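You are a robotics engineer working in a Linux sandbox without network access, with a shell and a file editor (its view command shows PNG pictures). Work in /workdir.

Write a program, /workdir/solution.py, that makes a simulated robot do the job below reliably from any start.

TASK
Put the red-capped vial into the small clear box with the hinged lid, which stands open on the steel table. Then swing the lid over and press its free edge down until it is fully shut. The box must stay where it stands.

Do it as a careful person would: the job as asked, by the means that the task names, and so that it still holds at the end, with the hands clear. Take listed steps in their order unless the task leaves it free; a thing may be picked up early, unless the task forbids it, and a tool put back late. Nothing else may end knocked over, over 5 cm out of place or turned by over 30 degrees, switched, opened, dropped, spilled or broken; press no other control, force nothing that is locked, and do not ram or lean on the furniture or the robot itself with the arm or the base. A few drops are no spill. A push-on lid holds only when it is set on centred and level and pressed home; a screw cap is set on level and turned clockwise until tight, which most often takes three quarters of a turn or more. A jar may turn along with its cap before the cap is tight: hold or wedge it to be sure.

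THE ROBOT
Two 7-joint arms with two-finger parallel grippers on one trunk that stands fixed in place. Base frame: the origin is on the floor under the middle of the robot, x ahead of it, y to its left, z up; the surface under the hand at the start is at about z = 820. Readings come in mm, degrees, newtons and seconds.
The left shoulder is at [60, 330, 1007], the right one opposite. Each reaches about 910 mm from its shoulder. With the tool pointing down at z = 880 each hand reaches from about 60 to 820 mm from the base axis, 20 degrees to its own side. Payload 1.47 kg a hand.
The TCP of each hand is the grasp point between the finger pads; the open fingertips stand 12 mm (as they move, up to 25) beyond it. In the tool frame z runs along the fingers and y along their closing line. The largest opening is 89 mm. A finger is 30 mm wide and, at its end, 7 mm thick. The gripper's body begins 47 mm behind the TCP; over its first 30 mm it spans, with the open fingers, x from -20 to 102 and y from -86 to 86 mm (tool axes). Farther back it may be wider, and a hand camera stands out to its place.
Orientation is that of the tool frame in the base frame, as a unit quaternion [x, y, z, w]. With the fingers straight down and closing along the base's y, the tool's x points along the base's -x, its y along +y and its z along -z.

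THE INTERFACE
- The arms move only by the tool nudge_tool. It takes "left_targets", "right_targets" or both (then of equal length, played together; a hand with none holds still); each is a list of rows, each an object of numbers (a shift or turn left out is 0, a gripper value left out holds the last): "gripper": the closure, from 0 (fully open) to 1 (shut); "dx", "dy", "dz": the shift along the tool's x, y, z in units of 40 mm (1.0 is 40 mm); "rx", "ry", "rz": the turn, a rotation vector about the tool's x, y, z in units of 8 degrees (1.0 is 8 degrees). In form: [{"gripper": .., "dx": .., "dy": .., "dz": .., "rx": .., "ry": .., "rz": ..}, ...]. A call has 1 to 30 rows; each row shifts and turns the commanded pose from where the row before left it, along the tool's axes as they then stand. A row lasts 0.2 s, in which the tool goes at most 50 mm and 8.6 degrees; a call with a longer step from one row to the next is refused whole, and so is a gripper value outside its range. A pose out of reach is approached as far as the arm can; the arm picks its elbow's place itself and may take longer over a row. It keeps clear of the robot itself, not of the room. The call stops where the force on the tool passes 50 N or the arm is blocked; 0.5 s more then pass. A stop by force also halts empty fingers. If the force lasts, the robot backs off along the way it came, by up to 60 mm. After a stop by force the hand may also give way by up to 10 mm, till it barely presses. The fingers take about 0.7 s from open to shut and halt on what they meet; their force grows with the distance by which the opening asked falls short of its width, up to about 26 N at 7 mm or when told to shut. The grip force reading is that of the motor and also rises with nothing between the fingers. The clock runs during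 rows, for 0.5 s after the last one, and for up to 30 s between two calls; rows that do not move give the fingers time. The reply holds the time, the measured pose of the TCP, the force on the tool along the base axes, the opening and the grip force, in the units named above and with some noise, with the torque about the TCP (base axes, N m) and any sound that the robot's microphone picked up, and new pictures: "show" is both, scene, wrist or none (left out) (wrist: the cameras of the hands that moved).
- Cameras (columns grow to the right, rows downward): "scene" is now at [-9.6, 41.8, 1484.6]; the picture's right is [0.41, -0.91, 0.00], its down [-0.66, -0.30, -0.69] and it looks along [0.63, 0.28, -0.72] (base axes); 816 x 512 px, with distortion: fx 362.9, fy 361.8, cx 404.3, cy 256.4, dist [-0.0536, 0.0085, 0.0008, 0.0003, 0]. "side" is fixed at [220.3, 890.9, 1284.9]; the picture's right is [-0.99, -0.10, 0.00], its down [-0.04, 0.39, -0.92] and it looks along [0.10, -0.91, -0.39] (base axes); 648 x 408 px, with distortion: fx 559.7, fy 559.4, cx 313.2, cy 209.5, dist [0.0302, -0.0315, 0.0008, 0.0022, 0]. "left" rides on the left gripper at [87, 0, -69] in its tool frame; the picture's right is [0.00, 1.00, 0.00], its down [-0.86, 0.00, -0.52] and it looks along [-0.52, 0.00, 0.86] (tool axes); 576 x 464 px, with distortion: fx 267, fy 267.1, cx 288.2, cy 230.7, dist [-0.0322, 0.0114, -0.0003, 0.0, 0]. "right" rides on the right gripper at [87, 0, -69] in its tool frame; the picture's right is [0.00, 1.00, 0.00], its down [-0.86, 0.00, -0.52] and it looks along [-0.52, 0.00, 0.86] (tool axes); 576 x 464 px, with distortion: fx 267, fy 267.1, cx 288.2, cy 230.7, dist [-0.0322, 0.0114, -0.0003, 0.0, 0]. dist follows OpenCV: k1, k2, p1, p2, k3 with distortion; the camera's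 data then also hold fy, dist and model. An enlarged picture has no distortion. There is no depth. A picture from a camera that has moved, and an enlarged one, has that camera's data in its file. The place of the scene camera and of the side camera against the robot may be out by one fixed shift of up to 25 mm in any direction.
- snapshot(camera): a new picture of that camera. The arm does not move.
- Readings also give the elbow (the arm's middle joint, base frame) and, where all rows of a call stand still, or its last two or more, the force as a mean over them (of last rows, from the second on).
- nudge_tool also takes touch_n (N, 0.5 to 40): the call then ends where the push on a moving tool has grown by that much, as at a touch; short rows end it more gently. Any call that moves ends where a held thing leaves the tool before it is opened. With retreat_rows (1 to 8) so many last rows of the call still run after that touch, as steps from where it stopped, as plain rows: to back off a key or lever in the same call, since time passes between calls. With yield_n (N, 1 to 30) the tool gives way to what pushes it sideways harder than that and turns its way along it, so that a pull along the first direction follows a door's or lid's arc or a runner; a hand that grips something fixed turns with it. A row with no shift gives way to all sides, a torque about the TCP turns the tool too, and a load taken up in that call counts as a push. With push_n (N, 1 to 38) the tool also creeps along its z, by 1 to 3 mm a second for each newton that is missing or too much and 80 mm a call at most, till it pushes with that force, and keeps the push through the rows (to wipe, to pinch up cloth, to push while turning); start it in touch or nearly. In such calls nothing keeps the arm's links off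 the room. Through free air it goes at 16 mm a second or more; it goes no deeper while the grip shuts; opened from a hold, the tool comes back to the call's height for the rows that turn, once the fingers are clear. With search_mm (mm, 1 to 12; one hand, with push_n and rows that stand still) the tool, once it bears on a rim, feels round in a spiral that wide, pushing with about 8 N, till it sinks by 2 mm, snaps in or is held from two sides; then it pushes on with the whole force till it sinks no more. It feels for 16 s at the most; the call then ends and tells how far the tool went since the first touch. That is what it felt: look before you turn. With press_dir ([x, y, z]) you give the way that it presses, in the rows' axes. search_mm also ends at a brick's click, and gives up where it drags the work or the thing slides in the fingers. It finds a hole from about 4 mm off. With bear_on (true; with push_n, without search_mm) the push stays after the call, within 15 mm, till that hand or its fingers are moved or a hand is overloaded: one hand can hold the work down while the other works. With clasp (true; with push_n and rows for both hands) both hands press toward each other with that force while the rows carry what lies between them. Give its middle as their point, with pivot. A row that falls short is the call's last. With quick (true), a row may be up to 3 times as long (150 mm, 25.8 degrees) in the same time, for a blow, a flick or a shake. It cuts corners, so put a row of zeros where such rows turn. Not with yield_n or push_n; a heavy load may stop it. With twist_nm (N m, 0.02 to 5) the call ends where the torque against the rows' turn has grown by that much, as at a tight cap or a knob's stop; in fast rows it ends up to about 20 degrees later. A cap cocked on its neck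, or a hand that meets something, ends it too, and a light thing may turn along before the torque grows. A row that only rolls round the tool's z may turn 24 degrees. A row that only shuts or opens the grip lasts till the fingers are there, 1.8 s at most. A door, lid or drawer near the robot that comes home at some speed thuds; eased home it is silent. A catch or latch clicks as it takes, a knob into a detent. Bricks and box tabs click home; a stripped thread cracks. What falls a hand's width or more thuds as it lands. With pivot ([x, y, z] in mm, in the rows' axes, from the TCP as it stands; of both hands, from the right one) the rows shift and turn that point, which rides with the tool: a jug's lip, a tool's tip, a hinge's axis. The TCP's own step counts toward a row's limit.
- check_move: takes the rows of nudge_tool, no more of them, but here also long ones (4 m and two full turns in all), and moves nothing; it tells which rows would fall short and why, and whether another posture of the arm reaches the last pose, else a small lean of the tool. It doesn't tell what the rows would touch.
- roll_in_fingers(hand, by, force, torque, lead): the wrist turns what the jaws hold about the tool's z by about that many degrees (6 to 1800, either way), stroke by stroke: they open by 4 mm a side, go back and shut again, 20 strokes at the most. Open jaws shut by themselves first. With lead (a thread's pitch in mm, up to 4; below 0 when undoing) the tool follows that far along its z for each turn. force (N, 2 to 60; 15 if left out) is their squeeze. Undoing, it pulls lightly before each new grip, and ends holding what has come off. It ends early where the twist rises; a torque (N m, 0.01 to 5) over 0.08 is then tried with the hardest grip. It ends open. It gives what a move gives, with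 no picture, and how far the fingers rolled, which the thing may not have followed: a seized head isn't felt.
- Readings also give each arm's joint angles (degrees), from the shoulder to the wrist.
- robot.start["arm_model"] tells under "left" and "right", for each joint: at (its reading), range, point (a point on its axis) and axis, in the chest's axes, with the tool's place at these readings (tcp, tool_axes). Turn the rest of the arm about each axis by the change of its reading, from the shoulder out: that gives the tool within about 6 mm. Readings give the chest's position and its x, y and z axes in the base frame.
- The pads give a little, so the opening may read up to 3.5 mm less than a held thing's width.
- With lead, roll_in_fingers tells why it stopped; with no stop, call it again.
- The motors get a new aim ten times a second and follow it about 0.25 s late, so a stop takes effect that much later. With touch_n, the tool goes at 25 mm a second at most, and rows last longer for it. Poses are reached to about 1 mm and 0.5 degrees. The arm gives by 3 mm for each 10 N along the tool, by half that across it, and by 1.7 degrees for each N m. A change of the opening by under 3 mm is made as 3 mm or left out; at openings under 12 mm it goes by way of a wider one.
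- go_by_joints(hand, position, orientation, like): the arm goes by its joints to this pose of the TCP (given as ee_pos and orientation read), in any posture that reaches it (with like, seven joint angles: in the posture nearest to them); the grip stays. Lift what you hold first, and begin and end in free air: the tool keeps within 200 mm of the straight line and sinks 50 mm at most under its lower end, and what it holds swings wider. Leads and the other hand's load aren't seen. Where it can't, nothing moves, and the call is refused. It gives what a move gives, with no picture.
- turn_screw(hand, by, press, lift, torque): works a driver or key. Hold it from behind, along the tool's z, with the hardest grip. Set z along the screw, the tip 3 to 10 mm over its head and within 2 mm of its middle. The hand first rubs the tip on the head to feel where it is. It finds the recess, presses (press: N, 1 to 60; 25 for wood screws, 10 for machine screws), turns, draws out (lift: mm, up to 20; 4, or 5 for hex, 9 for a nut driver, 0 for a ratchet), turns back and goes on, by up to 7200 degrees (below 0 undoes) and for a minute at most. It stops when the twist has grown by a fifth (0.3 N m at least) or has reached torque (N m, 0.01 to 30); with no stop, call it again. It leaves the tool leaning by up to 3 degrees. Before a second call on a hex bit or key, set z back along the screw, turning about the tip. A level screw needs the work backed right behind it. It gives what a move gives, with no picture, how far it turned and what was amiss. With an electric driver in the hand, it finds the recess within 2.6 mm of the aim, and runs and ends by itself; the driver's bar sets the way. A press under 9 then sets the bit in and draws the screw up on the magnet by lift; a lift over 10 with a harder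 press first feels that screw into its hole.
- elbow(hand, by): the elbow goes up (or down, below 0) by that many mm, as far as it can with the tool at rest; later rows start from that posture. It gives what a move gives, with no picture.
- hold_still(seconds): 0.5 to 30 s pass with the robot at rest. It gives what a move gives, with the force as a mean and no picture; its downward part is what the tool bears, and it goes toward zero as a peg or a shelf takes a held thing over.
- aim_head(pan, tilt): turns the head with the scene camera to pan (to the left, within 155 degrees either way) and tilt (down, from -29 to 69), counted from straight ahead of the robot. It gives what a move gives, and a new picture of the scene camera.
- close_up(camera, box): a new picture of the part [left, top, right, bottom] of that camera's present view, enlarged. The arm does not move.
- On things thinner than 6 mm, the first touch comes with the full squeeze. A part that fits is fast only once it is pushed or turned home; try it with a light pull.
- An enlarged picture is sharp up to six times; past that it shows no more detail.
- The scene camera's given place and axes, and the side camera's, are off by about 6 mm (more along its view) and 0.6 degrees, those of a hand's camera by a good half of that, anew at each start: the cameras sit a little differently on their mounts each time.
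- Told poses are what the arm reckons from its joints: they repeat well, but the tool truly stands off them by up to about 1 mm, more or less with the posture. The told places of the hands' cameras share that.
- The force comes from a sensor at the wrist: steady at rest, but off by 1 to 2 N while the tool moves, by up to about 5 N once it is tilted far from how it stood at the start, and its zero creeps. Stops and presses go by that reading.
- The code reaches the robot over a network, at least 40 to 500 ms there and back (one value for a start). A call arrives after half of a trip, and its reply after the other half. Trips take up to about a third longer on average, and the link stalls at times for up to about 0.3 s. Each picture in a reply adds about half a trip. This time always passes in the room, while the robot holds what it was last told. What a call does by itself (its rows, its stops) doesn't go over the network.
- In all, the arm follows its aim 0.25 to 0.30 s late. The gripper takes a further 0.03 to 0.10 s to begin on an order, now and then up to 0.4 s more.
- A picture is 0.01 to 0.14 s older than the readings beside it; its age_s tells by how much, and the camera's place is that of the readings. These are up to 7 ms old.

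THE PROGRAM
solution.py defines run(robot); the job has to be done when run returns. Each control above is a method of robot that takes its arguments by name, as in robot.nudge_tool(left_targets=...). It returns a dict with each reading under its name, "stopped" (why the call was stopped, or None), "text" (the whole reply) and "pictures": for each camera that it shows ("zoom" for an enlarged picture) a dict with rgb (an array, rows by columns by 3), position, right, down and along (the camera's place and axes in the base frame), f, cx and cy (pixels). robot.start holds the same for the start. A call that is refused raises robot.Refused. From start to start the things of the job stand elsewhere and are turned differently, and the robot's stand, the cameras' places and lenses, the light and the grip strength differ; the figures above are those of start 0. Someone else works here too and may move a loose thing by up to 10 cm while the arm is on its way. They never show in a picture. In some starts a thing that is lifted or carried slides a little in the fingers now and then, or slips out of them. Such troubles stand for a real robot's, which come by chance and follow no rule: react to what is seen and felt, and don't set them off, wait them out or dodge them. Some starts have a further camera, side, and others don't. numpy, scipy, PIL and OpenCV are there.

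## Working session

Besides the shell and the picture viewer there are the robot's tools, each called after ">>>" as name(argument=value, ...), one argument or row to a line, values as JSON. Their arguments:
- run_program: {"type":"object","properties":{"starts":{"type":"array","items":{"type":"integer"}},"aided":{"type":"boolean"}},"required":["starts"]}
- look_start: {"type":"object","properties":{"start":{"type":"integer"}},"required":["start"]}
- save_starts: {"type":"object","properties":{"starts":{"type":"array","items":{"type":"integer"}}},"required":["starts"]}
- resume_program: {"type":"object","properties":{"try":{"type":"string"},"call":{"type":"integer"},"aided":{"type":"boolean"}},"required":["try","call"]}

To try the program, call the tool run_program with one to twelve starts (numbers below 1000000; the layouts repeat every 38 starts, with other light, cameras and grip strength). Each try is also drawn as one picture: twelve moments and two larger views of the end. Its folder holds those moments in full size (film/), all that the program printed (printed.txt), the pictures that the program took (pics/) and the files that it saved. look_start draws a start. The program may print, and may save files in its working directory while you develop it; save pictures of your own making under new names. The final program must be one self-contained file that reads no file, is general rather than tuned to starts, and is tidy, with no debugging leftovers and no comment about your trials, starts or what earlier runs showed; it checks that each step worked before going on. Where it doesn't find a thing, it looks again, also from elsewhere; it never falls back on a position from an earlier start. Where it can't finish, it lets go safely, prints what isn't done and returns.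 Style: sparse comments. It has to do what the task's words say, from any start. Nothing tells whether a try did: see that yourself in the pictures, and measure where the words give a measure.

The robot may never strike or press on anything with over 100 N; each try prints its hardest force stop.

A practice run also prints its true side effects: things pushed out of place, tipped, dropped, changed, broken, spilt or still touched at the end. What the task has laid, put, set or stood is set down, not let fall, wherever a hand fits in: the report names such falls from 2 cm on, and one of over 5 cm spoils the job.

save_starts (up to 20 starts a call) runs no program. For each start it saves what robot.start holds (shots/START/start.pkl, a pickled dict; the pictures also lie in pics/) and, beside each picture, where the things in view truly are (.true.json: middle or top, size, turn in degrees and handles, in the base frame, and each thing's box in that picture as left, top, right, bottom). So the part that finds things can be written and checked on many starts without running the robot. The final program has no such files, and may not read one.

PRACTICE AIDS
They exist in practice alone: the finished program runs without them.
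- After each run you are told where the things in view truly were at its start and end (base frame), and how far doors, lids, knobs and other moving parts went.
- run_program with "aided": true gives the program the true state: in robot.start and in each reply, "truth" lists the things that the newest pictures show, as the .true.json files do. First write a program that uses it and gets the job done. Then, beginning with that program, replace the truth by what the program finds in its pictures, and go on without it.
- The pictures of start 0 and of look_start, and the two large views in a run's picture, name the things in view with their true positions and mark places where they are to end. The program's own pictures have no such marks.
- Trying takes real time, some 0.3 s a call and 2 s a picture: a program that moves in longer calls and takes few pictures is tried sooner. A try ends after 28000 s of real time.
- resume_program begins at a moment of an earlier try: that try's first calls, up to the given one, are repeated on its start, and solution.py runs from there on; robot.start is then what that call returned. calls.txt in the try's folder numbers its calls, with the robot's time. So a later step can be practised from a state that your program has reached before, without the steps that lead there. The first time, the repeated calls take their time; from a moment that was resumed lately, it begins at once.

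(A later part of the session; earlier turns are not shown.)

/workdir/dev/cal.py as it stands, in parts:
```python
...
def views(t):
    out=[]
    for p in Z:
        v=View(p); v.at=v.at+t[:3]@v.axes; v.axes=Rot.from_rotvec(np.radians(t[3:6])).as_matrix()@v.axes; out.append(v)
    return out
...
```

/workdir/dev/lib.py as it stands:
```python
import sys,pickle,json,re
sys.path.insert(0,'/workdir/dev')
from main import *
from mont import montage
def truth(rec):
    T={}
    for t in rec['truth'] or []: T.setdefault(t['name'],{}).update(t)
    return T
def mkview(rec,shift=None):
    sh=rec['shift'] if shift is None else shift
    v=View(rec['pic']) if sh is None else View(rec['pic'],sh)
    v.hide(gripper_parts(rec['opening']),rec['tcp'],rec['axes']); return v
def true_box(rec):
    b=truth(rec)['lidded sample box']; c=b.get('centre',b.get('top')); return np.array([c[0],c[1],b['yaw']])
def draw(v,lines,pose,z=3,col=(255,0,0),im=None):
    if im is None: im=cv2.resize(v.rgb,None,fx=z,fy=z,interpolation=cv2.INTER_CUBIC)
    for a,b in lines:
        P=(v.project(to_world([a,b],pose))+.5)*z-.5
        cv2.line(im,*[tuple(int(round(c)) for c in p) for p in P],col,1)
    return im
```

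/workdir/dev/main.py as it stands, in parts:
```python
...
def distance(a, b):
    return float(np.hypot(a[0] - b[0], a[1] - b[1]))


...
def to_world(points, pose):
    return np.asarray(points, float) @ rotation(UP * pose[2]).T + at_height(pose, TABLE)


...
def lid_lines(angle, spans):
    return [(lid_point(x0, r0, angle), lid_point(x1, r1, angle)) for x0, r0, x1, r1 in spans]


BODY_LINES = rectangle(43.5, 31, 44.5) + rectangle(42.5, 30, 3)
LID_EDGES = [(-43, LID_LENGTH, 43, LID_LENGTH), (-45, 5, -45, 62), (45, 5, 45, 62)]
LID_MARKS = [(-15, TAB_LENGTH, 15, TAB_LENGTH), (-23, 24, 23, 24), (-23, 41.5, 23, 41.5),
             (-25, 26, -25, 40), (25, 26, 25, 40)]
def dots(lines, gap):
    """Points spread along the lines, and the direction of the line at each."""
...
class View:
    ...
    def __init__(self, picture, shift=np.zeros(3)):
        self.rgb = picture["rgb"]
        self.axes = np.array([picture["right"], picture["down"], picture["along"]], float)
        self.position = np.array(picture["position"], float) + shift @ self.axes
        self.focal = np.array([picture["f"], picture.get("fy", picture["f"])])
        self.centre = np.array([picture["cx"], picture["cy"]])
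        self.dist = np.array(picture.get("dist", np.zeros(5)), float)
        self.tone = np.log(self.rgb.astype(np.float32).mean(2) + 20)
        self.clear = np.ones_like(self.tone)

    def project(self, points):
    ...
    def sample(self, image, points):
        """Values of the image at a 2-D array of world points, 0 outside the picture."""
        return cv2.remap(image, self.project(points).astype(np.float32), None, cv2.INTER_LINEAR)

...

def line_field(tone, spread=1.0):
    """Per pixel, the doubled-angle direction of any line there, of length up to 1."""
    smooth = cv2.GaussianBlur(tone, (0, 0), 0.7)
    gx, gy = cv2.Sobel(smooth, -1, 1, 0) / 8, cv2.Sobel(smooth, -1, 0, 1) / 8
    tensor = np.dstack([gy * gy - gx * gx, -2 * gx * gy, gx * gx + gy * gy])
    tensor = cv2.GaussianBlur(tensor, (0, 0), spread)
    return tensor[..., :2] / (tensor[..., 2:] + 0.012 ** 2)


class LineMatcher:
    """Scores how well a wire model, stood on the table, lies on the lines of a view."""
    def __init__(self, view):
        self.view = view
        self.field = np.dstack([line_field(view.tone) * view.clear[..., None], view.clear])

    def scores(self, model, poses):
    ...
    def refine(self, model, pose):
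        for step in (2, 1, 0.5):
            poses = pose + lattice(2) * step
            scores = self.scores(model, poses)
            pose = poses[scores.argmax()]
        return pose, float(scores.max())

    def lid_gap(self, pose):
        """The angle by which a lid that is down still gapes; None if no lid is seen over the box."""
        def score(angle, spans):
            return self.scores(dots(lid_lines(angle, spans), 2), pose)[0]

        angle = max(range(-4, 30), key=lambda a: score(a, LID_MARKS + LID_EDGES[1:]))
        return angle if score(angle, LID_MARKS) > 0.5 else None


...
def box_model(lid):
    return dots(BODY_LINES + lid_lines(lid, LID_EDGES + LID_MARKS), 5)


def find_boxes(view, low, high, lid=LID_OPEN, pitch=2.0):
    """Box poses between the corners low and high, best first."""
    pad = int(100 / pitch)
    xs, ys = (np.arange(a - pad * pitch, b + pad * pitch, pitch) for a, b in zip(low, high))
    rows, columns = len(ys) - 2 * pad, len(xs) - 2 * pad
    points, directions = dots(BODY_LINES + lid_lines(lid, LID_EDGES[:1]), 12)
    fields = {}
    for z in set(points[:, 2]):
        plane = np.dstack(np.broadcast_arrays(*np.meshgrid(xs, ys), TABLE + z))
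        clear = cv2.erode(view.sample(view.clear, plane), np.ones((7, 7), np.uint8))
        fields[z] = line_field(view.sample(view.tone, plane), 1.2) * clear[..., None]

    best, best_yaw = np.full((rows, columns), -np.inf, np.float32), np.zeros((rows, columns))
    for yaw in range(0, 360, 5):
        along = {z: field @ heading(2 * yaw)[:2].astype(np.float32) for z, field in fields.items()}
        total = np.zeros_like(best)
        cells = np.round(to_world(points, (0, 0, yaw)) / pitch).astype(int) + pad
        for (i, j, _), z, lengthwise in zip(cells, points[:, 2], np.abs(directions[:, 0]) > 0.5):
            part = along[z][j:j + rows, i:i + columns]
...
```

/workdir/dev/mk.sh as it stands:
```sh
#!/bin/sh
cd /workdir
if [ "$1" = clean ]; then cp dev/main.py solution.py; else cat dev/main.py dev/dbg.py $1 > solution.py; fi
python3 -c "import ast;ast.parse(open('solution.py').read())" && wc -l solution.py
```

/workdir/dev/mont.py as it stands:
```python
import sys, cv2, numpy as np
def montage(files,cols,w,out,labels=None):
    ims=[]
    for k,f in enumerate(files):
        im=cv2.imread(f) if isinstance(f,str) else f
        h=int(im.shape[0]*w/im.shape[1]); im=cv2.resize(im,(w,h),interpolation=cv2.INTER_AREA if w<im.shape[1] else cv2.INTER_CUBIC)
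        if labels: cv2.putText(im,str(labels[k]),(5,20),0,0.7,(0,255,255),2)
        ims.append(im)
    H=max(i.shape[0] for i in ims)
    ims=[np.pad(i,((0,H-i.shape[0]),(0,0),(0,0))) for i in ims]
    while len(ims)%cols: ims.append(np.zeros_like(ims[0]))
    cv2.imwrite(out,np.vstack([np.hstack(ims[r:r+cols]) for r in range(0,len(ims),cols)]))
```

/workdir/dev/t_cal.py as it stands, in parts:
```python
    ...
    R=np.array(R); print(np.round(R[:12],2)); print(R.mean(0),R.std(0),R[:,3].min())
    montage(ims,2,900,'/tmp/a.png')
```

View /workdir/runs/008_start39/film.png

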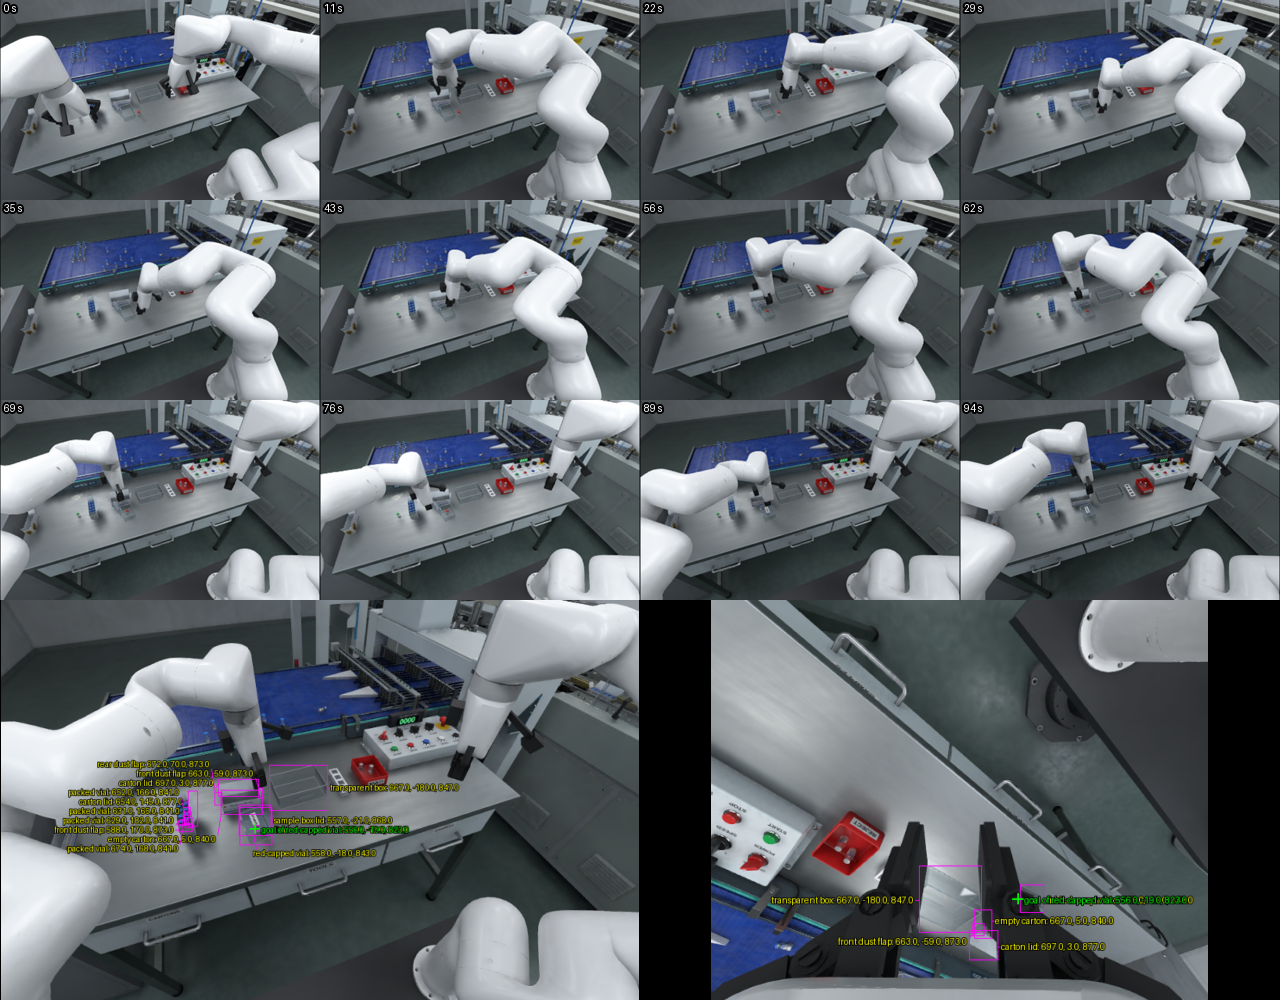

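```bash
cd /workdir; grep find_boxes runs/008_start41/trace.txt; cat > dev/t_show.py <<'E'
from lib import *
ims=[]
for a in sys.argv[1:]:
    r,k=a.split(':'); k=int(k)
    V=pickle.load(open(f'runs/{r}/views.pkl','rb')); v=mkview(V[k]); tb=true_box(V[k])
    p,sc=LineMatcher(v).refine(box_model(110),tb); print(a,p-tb,sc,[round(LineMatcher(v).scores(dots([l],2),p)[0],2) for l in BODY_LINES+lid_lines(110,LID_EDGES+LID_MARKS)])
    im=draw(v,[],p); im2=draw(v,BODY_LINES+lid_lines(110,LID_EDGES+LID_MARKS),p)
    c=(v.project(to_world([0,25,50],p))*3).astype(int)
    cut=lambda i:i[max(c[1]-330,0):c[1]+330,max(c[0]-300,0):c[0]+300]
    ims+=[cut(im),cut(im2)]
montage(ims,4,480,'/tmp/a.png')
E
python3 dev/t_show.py 008_start39:39 008_start39:24 008_start40:3 008_start41:3
```

```text
#4 find_boxes Box([354.  252.  271.5] s=0.80 lid=110.0) next Box([354.5 252.   91.5] s=0.67 lid=110.0)
#35 find_boxes Box([354.  252.  271.5] s=0.81 lid=110.0) next Box([355.5 252.   91. ] s=0.63 lid=110.0)
#38 find_boxes Box([354. 252. 272.] s=0.80 lid=110.0) next Box([355.5 251.5  91. ] s=0.61 lid=110.0)
008_start39:39 [ 2.5 -0.5  2.5] 0.6664342037311768 [np.float64(0.86), np.float64(0.89), np.float64(0.83), np.float64(0.93), np.float64(0.85), np.float64(0.59), np.float64(0.72), np.float64(0.84), np.float64(0.4), np.float64(0.8), np.float64(0.37), np.float64(0.47), np.float64(0.35), np.float64(0.26), np.float64(-0.0), np.float64(0.68)]
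008_start39:24 [ 0.5 -2.5  1.5] 0.6132599704915518 [np.float64(0.78), np.float64(0.16), np.float64(0.9), np.float64(0.95), np.float64(0.87), np.float64(0.58), np.float64(0.61), np.float64(0.55), np.float64(0.06), np.float64(0.39), np.float64(0.16), np.float64(0.15), np.float64(-0.3), np.float64(0.09), np.float64(0.0), np.float64(0.0)]
008_start40:3 [ 0. -1.  1.] 0.7058321118219415 [np.float64(0.86), np.float64(0.96), np.float64(0.87), np.float64(0.86), np.float64(0.87), np.float64(0.74), np.float64(0.77), np.float64(0.74), np.float64(0.41), np.float64(0.86), np.float64(0.74), np.float64(0.25), np.float64(0.02), np.float64(0.57), np.float64(0.62), np.float64(0.21)]Traceback (most recent call last):
  File "/workdir/dev/t_show.py", line 5, in <module>
    V=pickle.load(open(f'runs/{r}/views.pkl','rb')); v=mkview(V[k]); tb=true_box(V[k])
                                                              ~^^^
KeyError: 3
```

View /tmp/a.png

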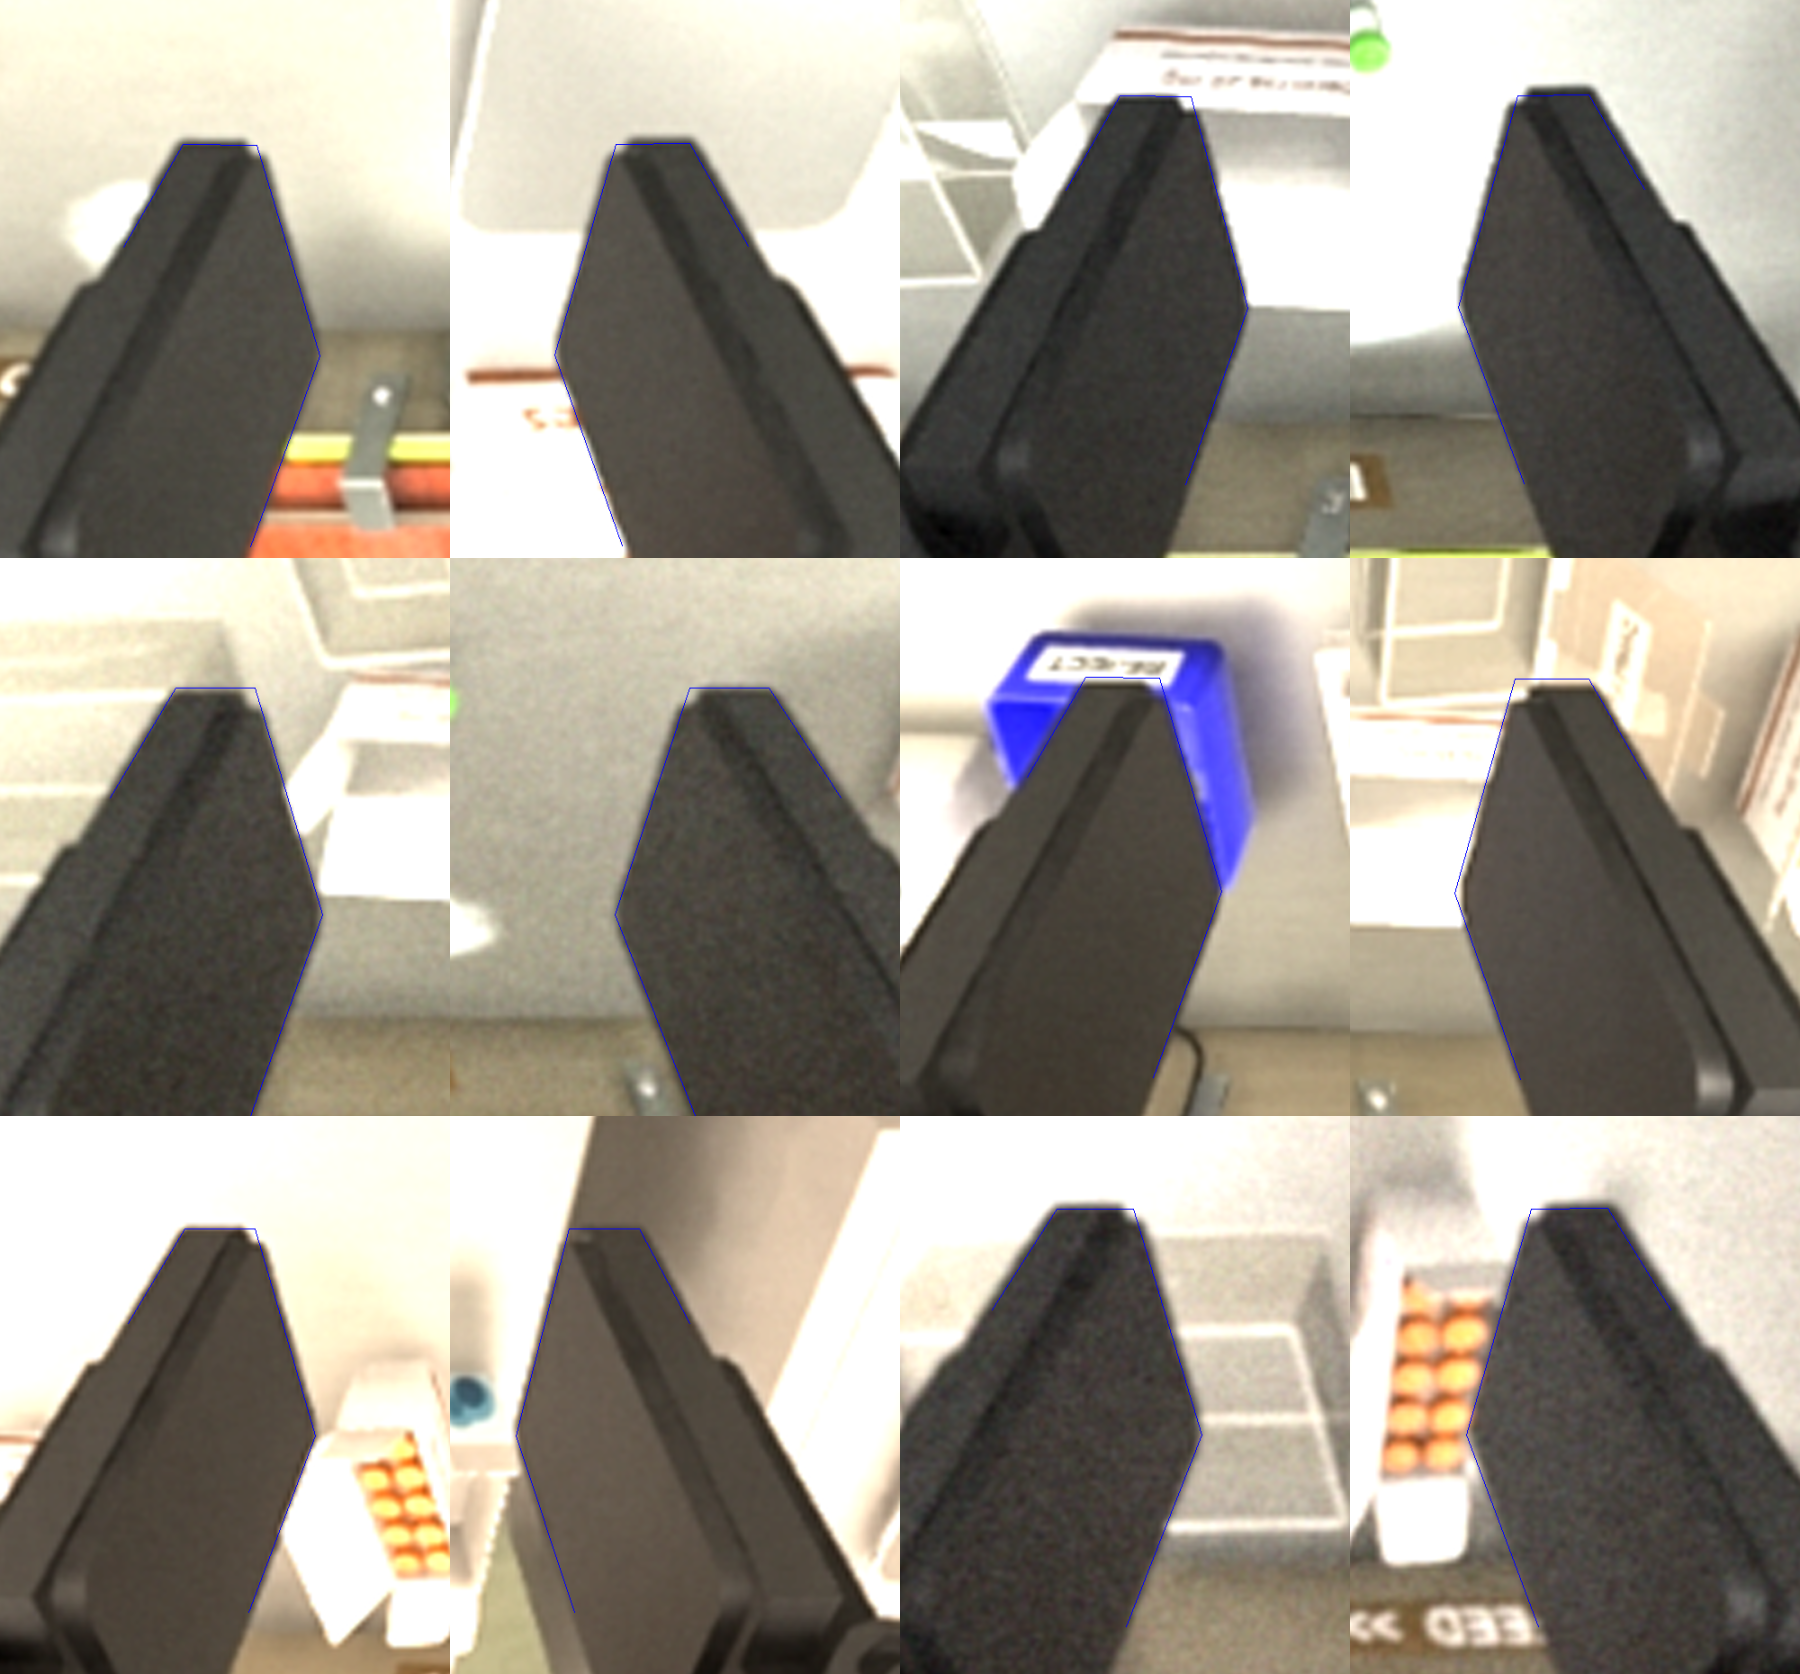

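```bash
cd /workdir; python3 dev/t_show.py 008_start39:39 008_start39:24 008_start40:3 008_start41:4 >/dev/null
```

```text
(no output)
```

View /tmp/a.png

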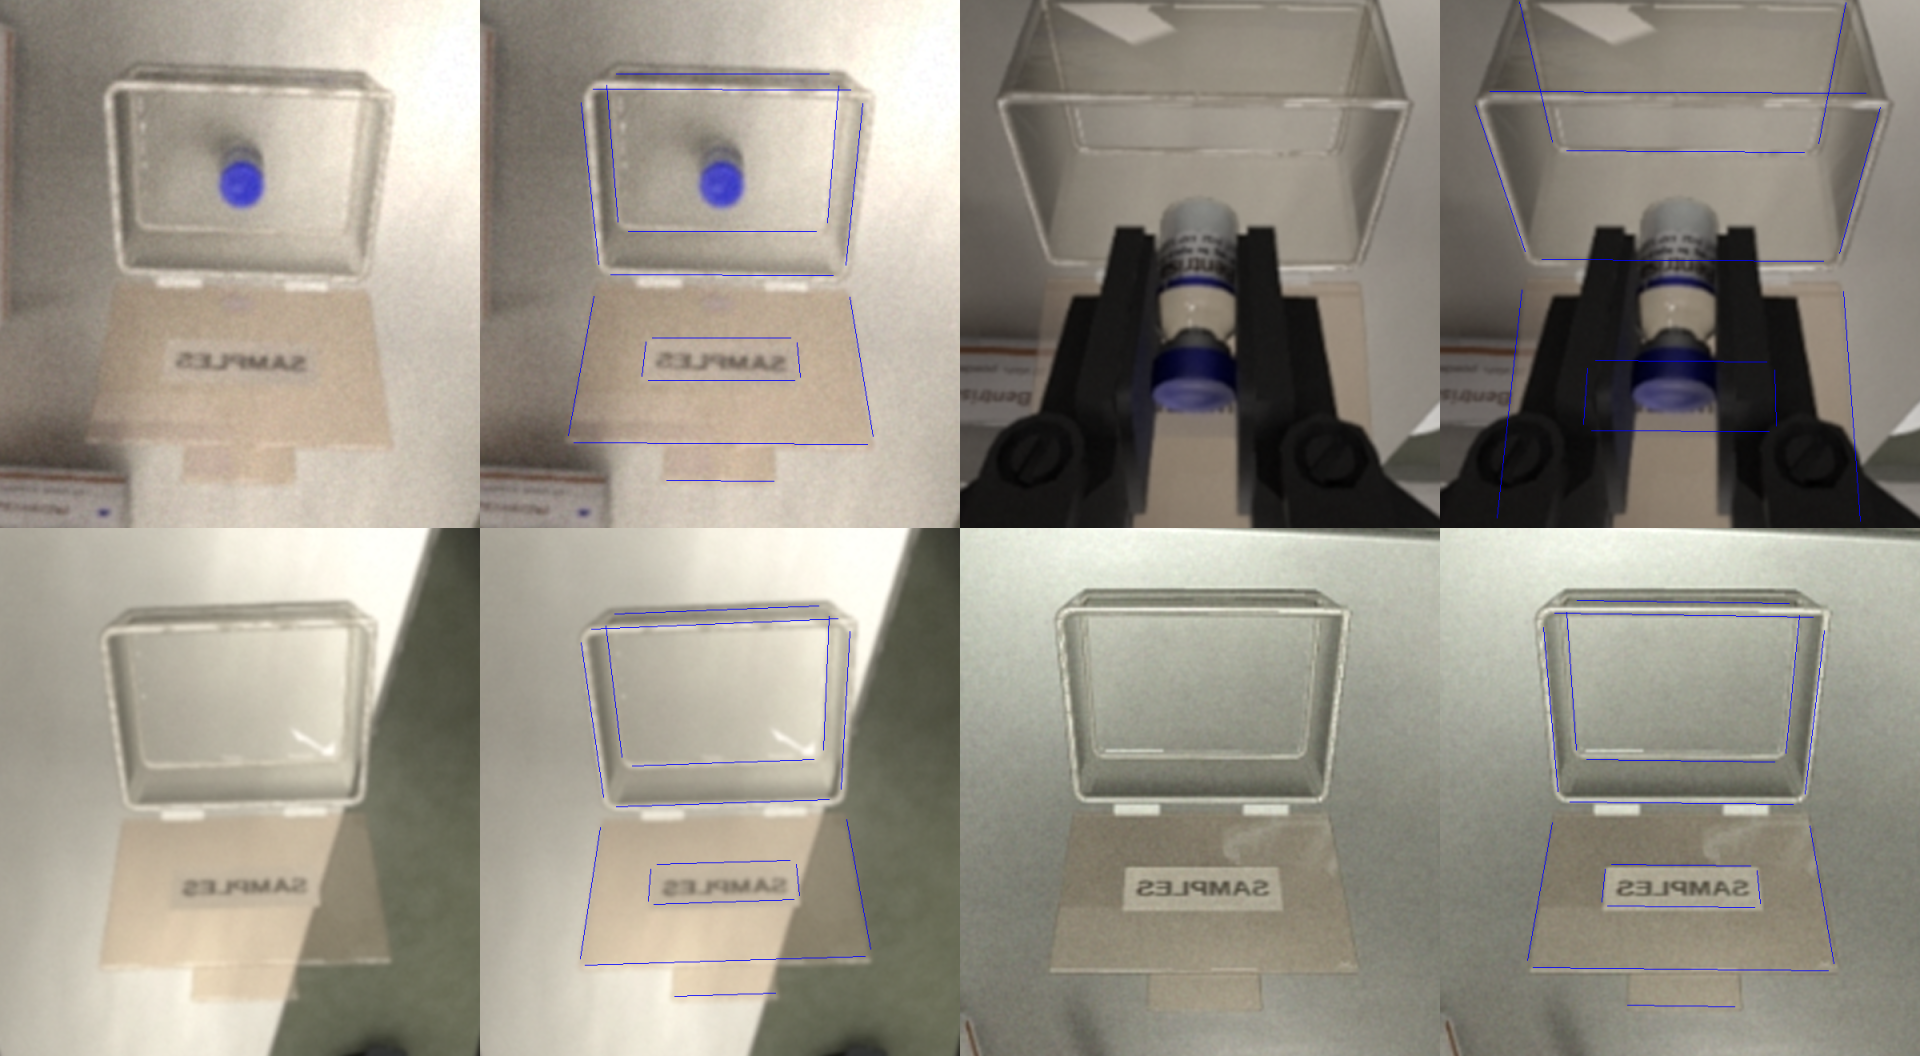

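```bash
cd /workdir; cat dev/mont.py; cat > dev/t_score.py <<'E'
from lib import *
import main,glob
def lf(w,sg):
    def line_field2(view):
        rgb=np.log(view.rgb.astype(np.float32)+20); ch=rgb[...,2]-rgb[...,0]
        T=0
        for im,s in ((view.tone,0.7),(w*ch,sg)):
            sm=cv2.GaussianBlur(im,(0,0),s); gx,gy=cv2.Sobel(sm,-1,1,0)/8,cv2.Sobel(sm,-1,0,1)/8
            T=T+np.dstack([gy*gy-gx*gx,-2*gx*gy,gx*gx+gy*gy])
        T=cv2.GaussianBlur(T,(0,0),1.0)
        return T[...,:2]/(T[...,2:]+0.012**2)
    return line_field2
items=[]
for r in sorted(glob.glob('runs/008_*')):
    V=pickle.load(open(r+'/views.pkl','rb'))
    for l in open(r+'/trace.txt'):
        if 'find_boxes' in l:
            k=int(l.split()[0][1:]); v=mkview(V[k]); tb=true_box(V[k])
            bs=find_boxes(v,tb[:2]-130,tb[:2]+130,110,1.5)
            items.append((v,tb,[b.pose for b in bs if distance(b.pose,tb)>15][:8]))
for w,sg in ((0,1),(1,1.2),(1.5,1.2),(2,1.5),(1.5,1.5),(3,2)):
    R=[]
    for v,tb,others in items:
        m=LineMatcher(v); m.field=np.dstack([lf(w,sg)(v)*v.clear[...,None],v.clear]); M=box_model(110)
        p,s=m.refine(M,tb); R.append([s,m.refine(M,tb+[0,0,180])[1],max(m.refine(M,o)[1] for o in others),distance(p,tb),abs(p[2]-tb[2])])
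    R=np.array(R); print(w,sg,'true min/mean',R[:,0].min().round(2),R[:,0].mean().round(2),'flip margin',(R[:,0]-R[:,1]).min().round(2),'other max',R[:,2].max().round(2),'err',R[:,3:].mean(0).round(2))
E
python3 dev/t_score.py
```

```text
import sys, cv2, numpy as np
def montage(files,cols,w,out,labels=None):
    ims=[]
    for k,f in enumerate(files):
        im=cv2.imread(f) if isinstance(f,str) else f
        h=int(im.shape[0]*w/im.shape[1]); im=cv2.resize(im,(w,h),interpolation=cv2.INTER_AREA if w<im.shape[1] else cv2.INTER_CUBIC)
        if labels: cv2.putText(im,str(labels[k]),(5,20),0,0.7,(0,255,255),2)
        ims.append(im)
    H=max(i.shape[0] for i in ims)
    ims=[np.pad(i,((0,H-i.shape[0]),(0,0),(0,0))) for i in ims]
    while len(ims)%cols: ims.append(np.zeros_like(ims[0]))
    cv2.imwrite(out,np.vstack([np.hstack(ims[r:r+cols]) for r in range(0,len(ims),cols)]))
0 1 true min/mean 0.67 0.78 flip margin 0.13 other max 0.61 err [1.3  0.89]
1 1.2 true min/mean 0.72 0.8 flip margin 0.17 other max 0.61 err [1.21 0.89]
1.5 1.2 true min/mean 0.75 0.81 flip margin 0.19 other max 0.61 err [1.15 0.89]
2 1.5 true min/mean 0.76 0.82 flip margin 0.2 other max 0.61 err [1.13 0.92]
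1.5 1.5 true min/mean 0.75 0.81 flip margin 0.19 other max 0.61 err [1.13 0.89]
3 2 true min/mean 0.78 0.84 flip margin 0.21 other max 0.61 err [1.17 0.92]
```

```bash
cd /workdir; cat > dev/ed.py <<'E'
class Ed:
    def __init__(s,f='/workdir/dev/main.py'): s.f=f; s.s=open(f).read()
    def rep(s,a,b):
        assert s.s.count(a)==1,(s.s.count(a),a); s.s=s.s.replace(a,b)
    def between(s,a,b,new):
        i=s.s.index(a); j=s.s.index(b,i); s.s=s.s[:i]+new+s.s[j:]
    def save(s): open(s.f,'w').write(s.s)
E
sed -i 's/else f$/else np.ascontiguousarray(f[...,::-1])/' dev/mont.py
cd dev; python3 - <<'E'
from ed import Ed
e=Ed()
e.rep('''        self.clear = np.ones_like(self.tone)
''','''        tint = np.log((self.rgb[..., 2] + 20.0) / (self.rgb[..., 0] + 20.0)).astype(np.float32)
        self.shades = np.dstack([self.tone, 2.5 * cv2.GaussianBlur(tint, (0, 0), 1.6)])
        self.clear = np.ones_like(self.tone)
''')
e.rep("def line_field(tone, spread=1.0):","def line_field(shades, spread=1.0):")
e.rep("    smooth = cv2.GaussianBlur(tone, (0, 0), 0.7)","    smooth = cv2.GaussianBlur(shades, (0, 0), 0.7)")
e.rep("tensor = np.dstack([gy * gy - gx * gx, -2 * gx * gy, gx * gx + gy * gy])","tensor = np.stack([gy * gy - gx * gx, -2 * gx * gy, gx * gx + gy * gy], 2).sum(3)")
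e.rep("line_field(view.tone)","line_field(view.shades)")
e.rep("line_field(view.sample(view.tone, plane), 1.2)","line_field(view.sample(view.shades, plane), 1.2)")
e.save()
E
cd ..; cat dev/t_hints.py; python3 dev/t_lid.py | cut -c1-75 | grep -v find
```

```text
import pickle,json,time
from main import *
class R: Refused=Exception
for i in range(38):
    r=R(); r.start=pickle.load(open(f'../shots/{i}/start.pkl','rb'))
    T={x['name']:x for x in json.load(open(f'../shots/{i}/pics/000_scene.true.json'))['things']}
    b=T['lidded sample box']; c=b.get('centre',b.get('top')); j=Job(r); t=time.time()
    bh=box_hints(j.overview); vh=vial_hints(j.overview)
    print(i,[(round(distance(p,c)),round(wrap(p[2]-b['yaw']))) for p in bh],[round(distance(p,T['red-capped vial']['centre'])) for p in vh],round(time.time()-t,1))
[0.  0.  0.5] 0.8389357008957256
 open:  0.4087450973108664 0.7159950782742239
18 true 9.7 | fixed 10.0 0.94 | marks 10.0 0.96 | joint 11.0 0.78 [ 0.5 -1.
20 true 9.7 | fixed 10.0 0.88 | marks 10.0 0.87 | joint 11.0 0.75 [ 1.  -1.
33 true 6.0 | fixed 5.0 0.88 | marks 5.0 0.85 | joint 3.0 0.72 [1.  1.5 0. 
35 true 6.0 | fixed 6.0 0.93 | marks 6.0 0.94 | joint 4.0 0.75 [0.  1.5 0. 
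48 true 2.1 | fixed 1.0 0.88 | marks 1.0 0.88 | joint -2.0 0.77 [ 0.5  1.5 
50 true 2.1 | fixed 2.0 0.84 | marks 2.0 0.8 | joint -3.0 0.7 [-0.5  5.5 -1
63 true -0.0 | fixed -2.0 0.93 | marks -2.0 0.95 | joint 1.0 0.71 [ 1.5 -2.
65 true -0.0 | fixed -1.0 0.88 | marks -1.0 0.9 | joint -2.0 0.76 [-0.5  1.
[0.5 0.  1.5] 0.7880936452217977
 open:  0.4189248950502153 0.7285907418858586
16 true 9.8 | fixed 10.0 0.92 | marks 10.0 0.95 | joint 11.0 0.78 [ 0. -2. 
18 true 9.8 | fixed 9.0 0.85 | marks 9.0 0.87 | joint 9.0 0.75 [ 0.  -0.5 -
31 true 6.8 | fixed 6.0 0.93 | marks 7.0 0.94 | joint 1.0 0.78 [-0.5  4.   
33 true 6.8 | fixed 6.0 0.89 | marks 6.0 0.91 | joint 5.0 0.74 [0. 1. 1.]
46 true 3.0 | fixed 2.0 0.84 | marks 2.0 0.78 | joint 1.0 0.73 [0.5 0.5 1. 
48 true 3.0 | fixed 2.0 0.92 | marks 3.0 0.94 | joint -4.0 0.77 [-1.   5.5 
61 true -0.0 | fixed -2.0 0.87 | marks -2.0 0.83 | joint -4.0 0.73 [0.5 2. 
63 true -0.0 | fixed -1.0 0.78 | marks 0.0 0.73 | joint -4.0 0.71 [0.  3.5 
[0.  0.5 0.5] 0.8618927728577738
 open:  0.464649248455369 0.7144808140834706
17 true 9.6 | fixed 10.0 0.95 | marks 10.0 0.96 | joint 10.0 0.8 [ 1.5 -0.5
19 true 9.6 | fixed 9.0 0.91 | marks 9.0 0.92 | joint 10.0 0.76 [ 0.  -0.5 
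32 true 5.8 | fixed 5.0 0.94 | marks 5.0 0.95 | joint 3.0 0.78 [0.5 2.5 0. 
34 true 5.8 | fixed 5.0 0.94 | marks 5.0 0.95 | joint 5.0 0.75 [0.5 0.5 0. 
47 true 2.1 | fixed 0.0 0.91 | marks 0.0 0.92 | joint -1.0 0.81 [ 0.5  1.5 
49 true 2.1 | fixed 1.0 0.94 | marks 1.0 0.95 | joint 1.0 0.77 [0.5 0.5 1. 
62 true -0.0 | fixed -1.0 0.87 | marks -1.0 0.91 | joint -1.0 0.8 [ 1.   0.
64 true -0.0 | fixed -1.0 0.86 | marks -1.0 0.91 | joint -1.0 0.77 [1.  0.5
```

```bash
cd /workdir/dev; python3 t_hints.py | paste - - ; cd ..; sed -i 's/return angle if score(angle, LID_MARKS) > 0.5 else None/return angle if score(angle, LID_MARKS) > 0.6 else None/' dev/main.py; dev/mk.sh
```

```text
0 [(2, 0), (410, -74), (405, -157)] [1] 1.5	1 [(2, -1), (320, -6), (76, 82)] [3] 1.4
2 [(1, -1), (408, -13), (223, 80)] [1] 1.4	3 [(1, 0), (325, 176), (238, 176)] [0] 1.4
4 [(3, 0), (159, -177), (217, -175)] [5] 1.4	5 [(0, 0), (357, -172), (464, -172)] [1] 1.4
6 [(2, 2), (769, 50), (354, 48)] [4] 1.4	7 [(4, 0), (268, 60), (524, 164)] [2] 1.4
8 [(4, 0), (588, 138), (299, 138)] [1] 1.4	9 [(4, 0), (368, 110), (218, 118)] [1] 1.5
10 [(1, 0), (693, 136), (420, 133)] [2] 1.5	11 [(1, -2), (232, 152), (147, 157)] [2] 1.4
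12 [(2, 0), (193, -111), (122, -112)] [3] 1.5	13 [(4, 0), (332, 174), (316, 174)] [5] 1.5
14 [(2, -1), (578, -82), (77, 98)] [0] 1.5	15 [(1, 0), (335, -174), (450, -170)] [1] 1.5
16 [(1, 0), (281, -96), (209, -94)] [1, 410] 1.5	17 [(4, 1), (280, -44), (482, -132)] [5] 1.4
18 [(2, 0), (334, 22), (443, 98)] [3, 382] 1.5	19 [(1, 0), (230, -102), (214, -114)] [1] 1.4
20 [(3, 0), (146, 150), (200, 138)] [1] 1.4	21 [(2, 0), (222, 109), (632, 109)] [2] 1.5
22 [(4, 0), (388, 47), (220, -48)] [3] 1.5	23 [(5, -2), (198, 52), (405, 52)] [1] 1.5
24 [(2, -178), (210, -137), (194, -137)] [2] 1.5	25 [(1, 1), (267, -42), (196, -41)] [3] 1.5
26 [(2, 0), (276, 56), (407, -42)] [4] 1.5	27 [(3, 0), (415, -102), (496, 12)] [4] 1.6
28 [(4, 1), (405, 135), (487, 142)] [1] 1.6	29 [(3, 0), (158, -2), (188, 10)] [4] 1.6
30 [(2, 0), (312, -24), (355, -116)] [3] 1.5	31 [(1, 0), (312, -126), (410, -33)] [1] 1.5
32 [(1, 0), (455, -126), (180, 56)] [2] 1.5	33 [(3, 0), (353, 111), (262, 9)] [1] 1.5
34 [(2, -1), (252, -120), (375, 60)] [4] 1.5	35 [(2, 0), (221, 138), (504, 27)] [6] 1.5
36 [(2, 0), (231, 157), (299, 160)] [3] 1.4	37 [(3, 0), (416, -148), (460, -144)] [5] 1.5
1038 solution.py
```

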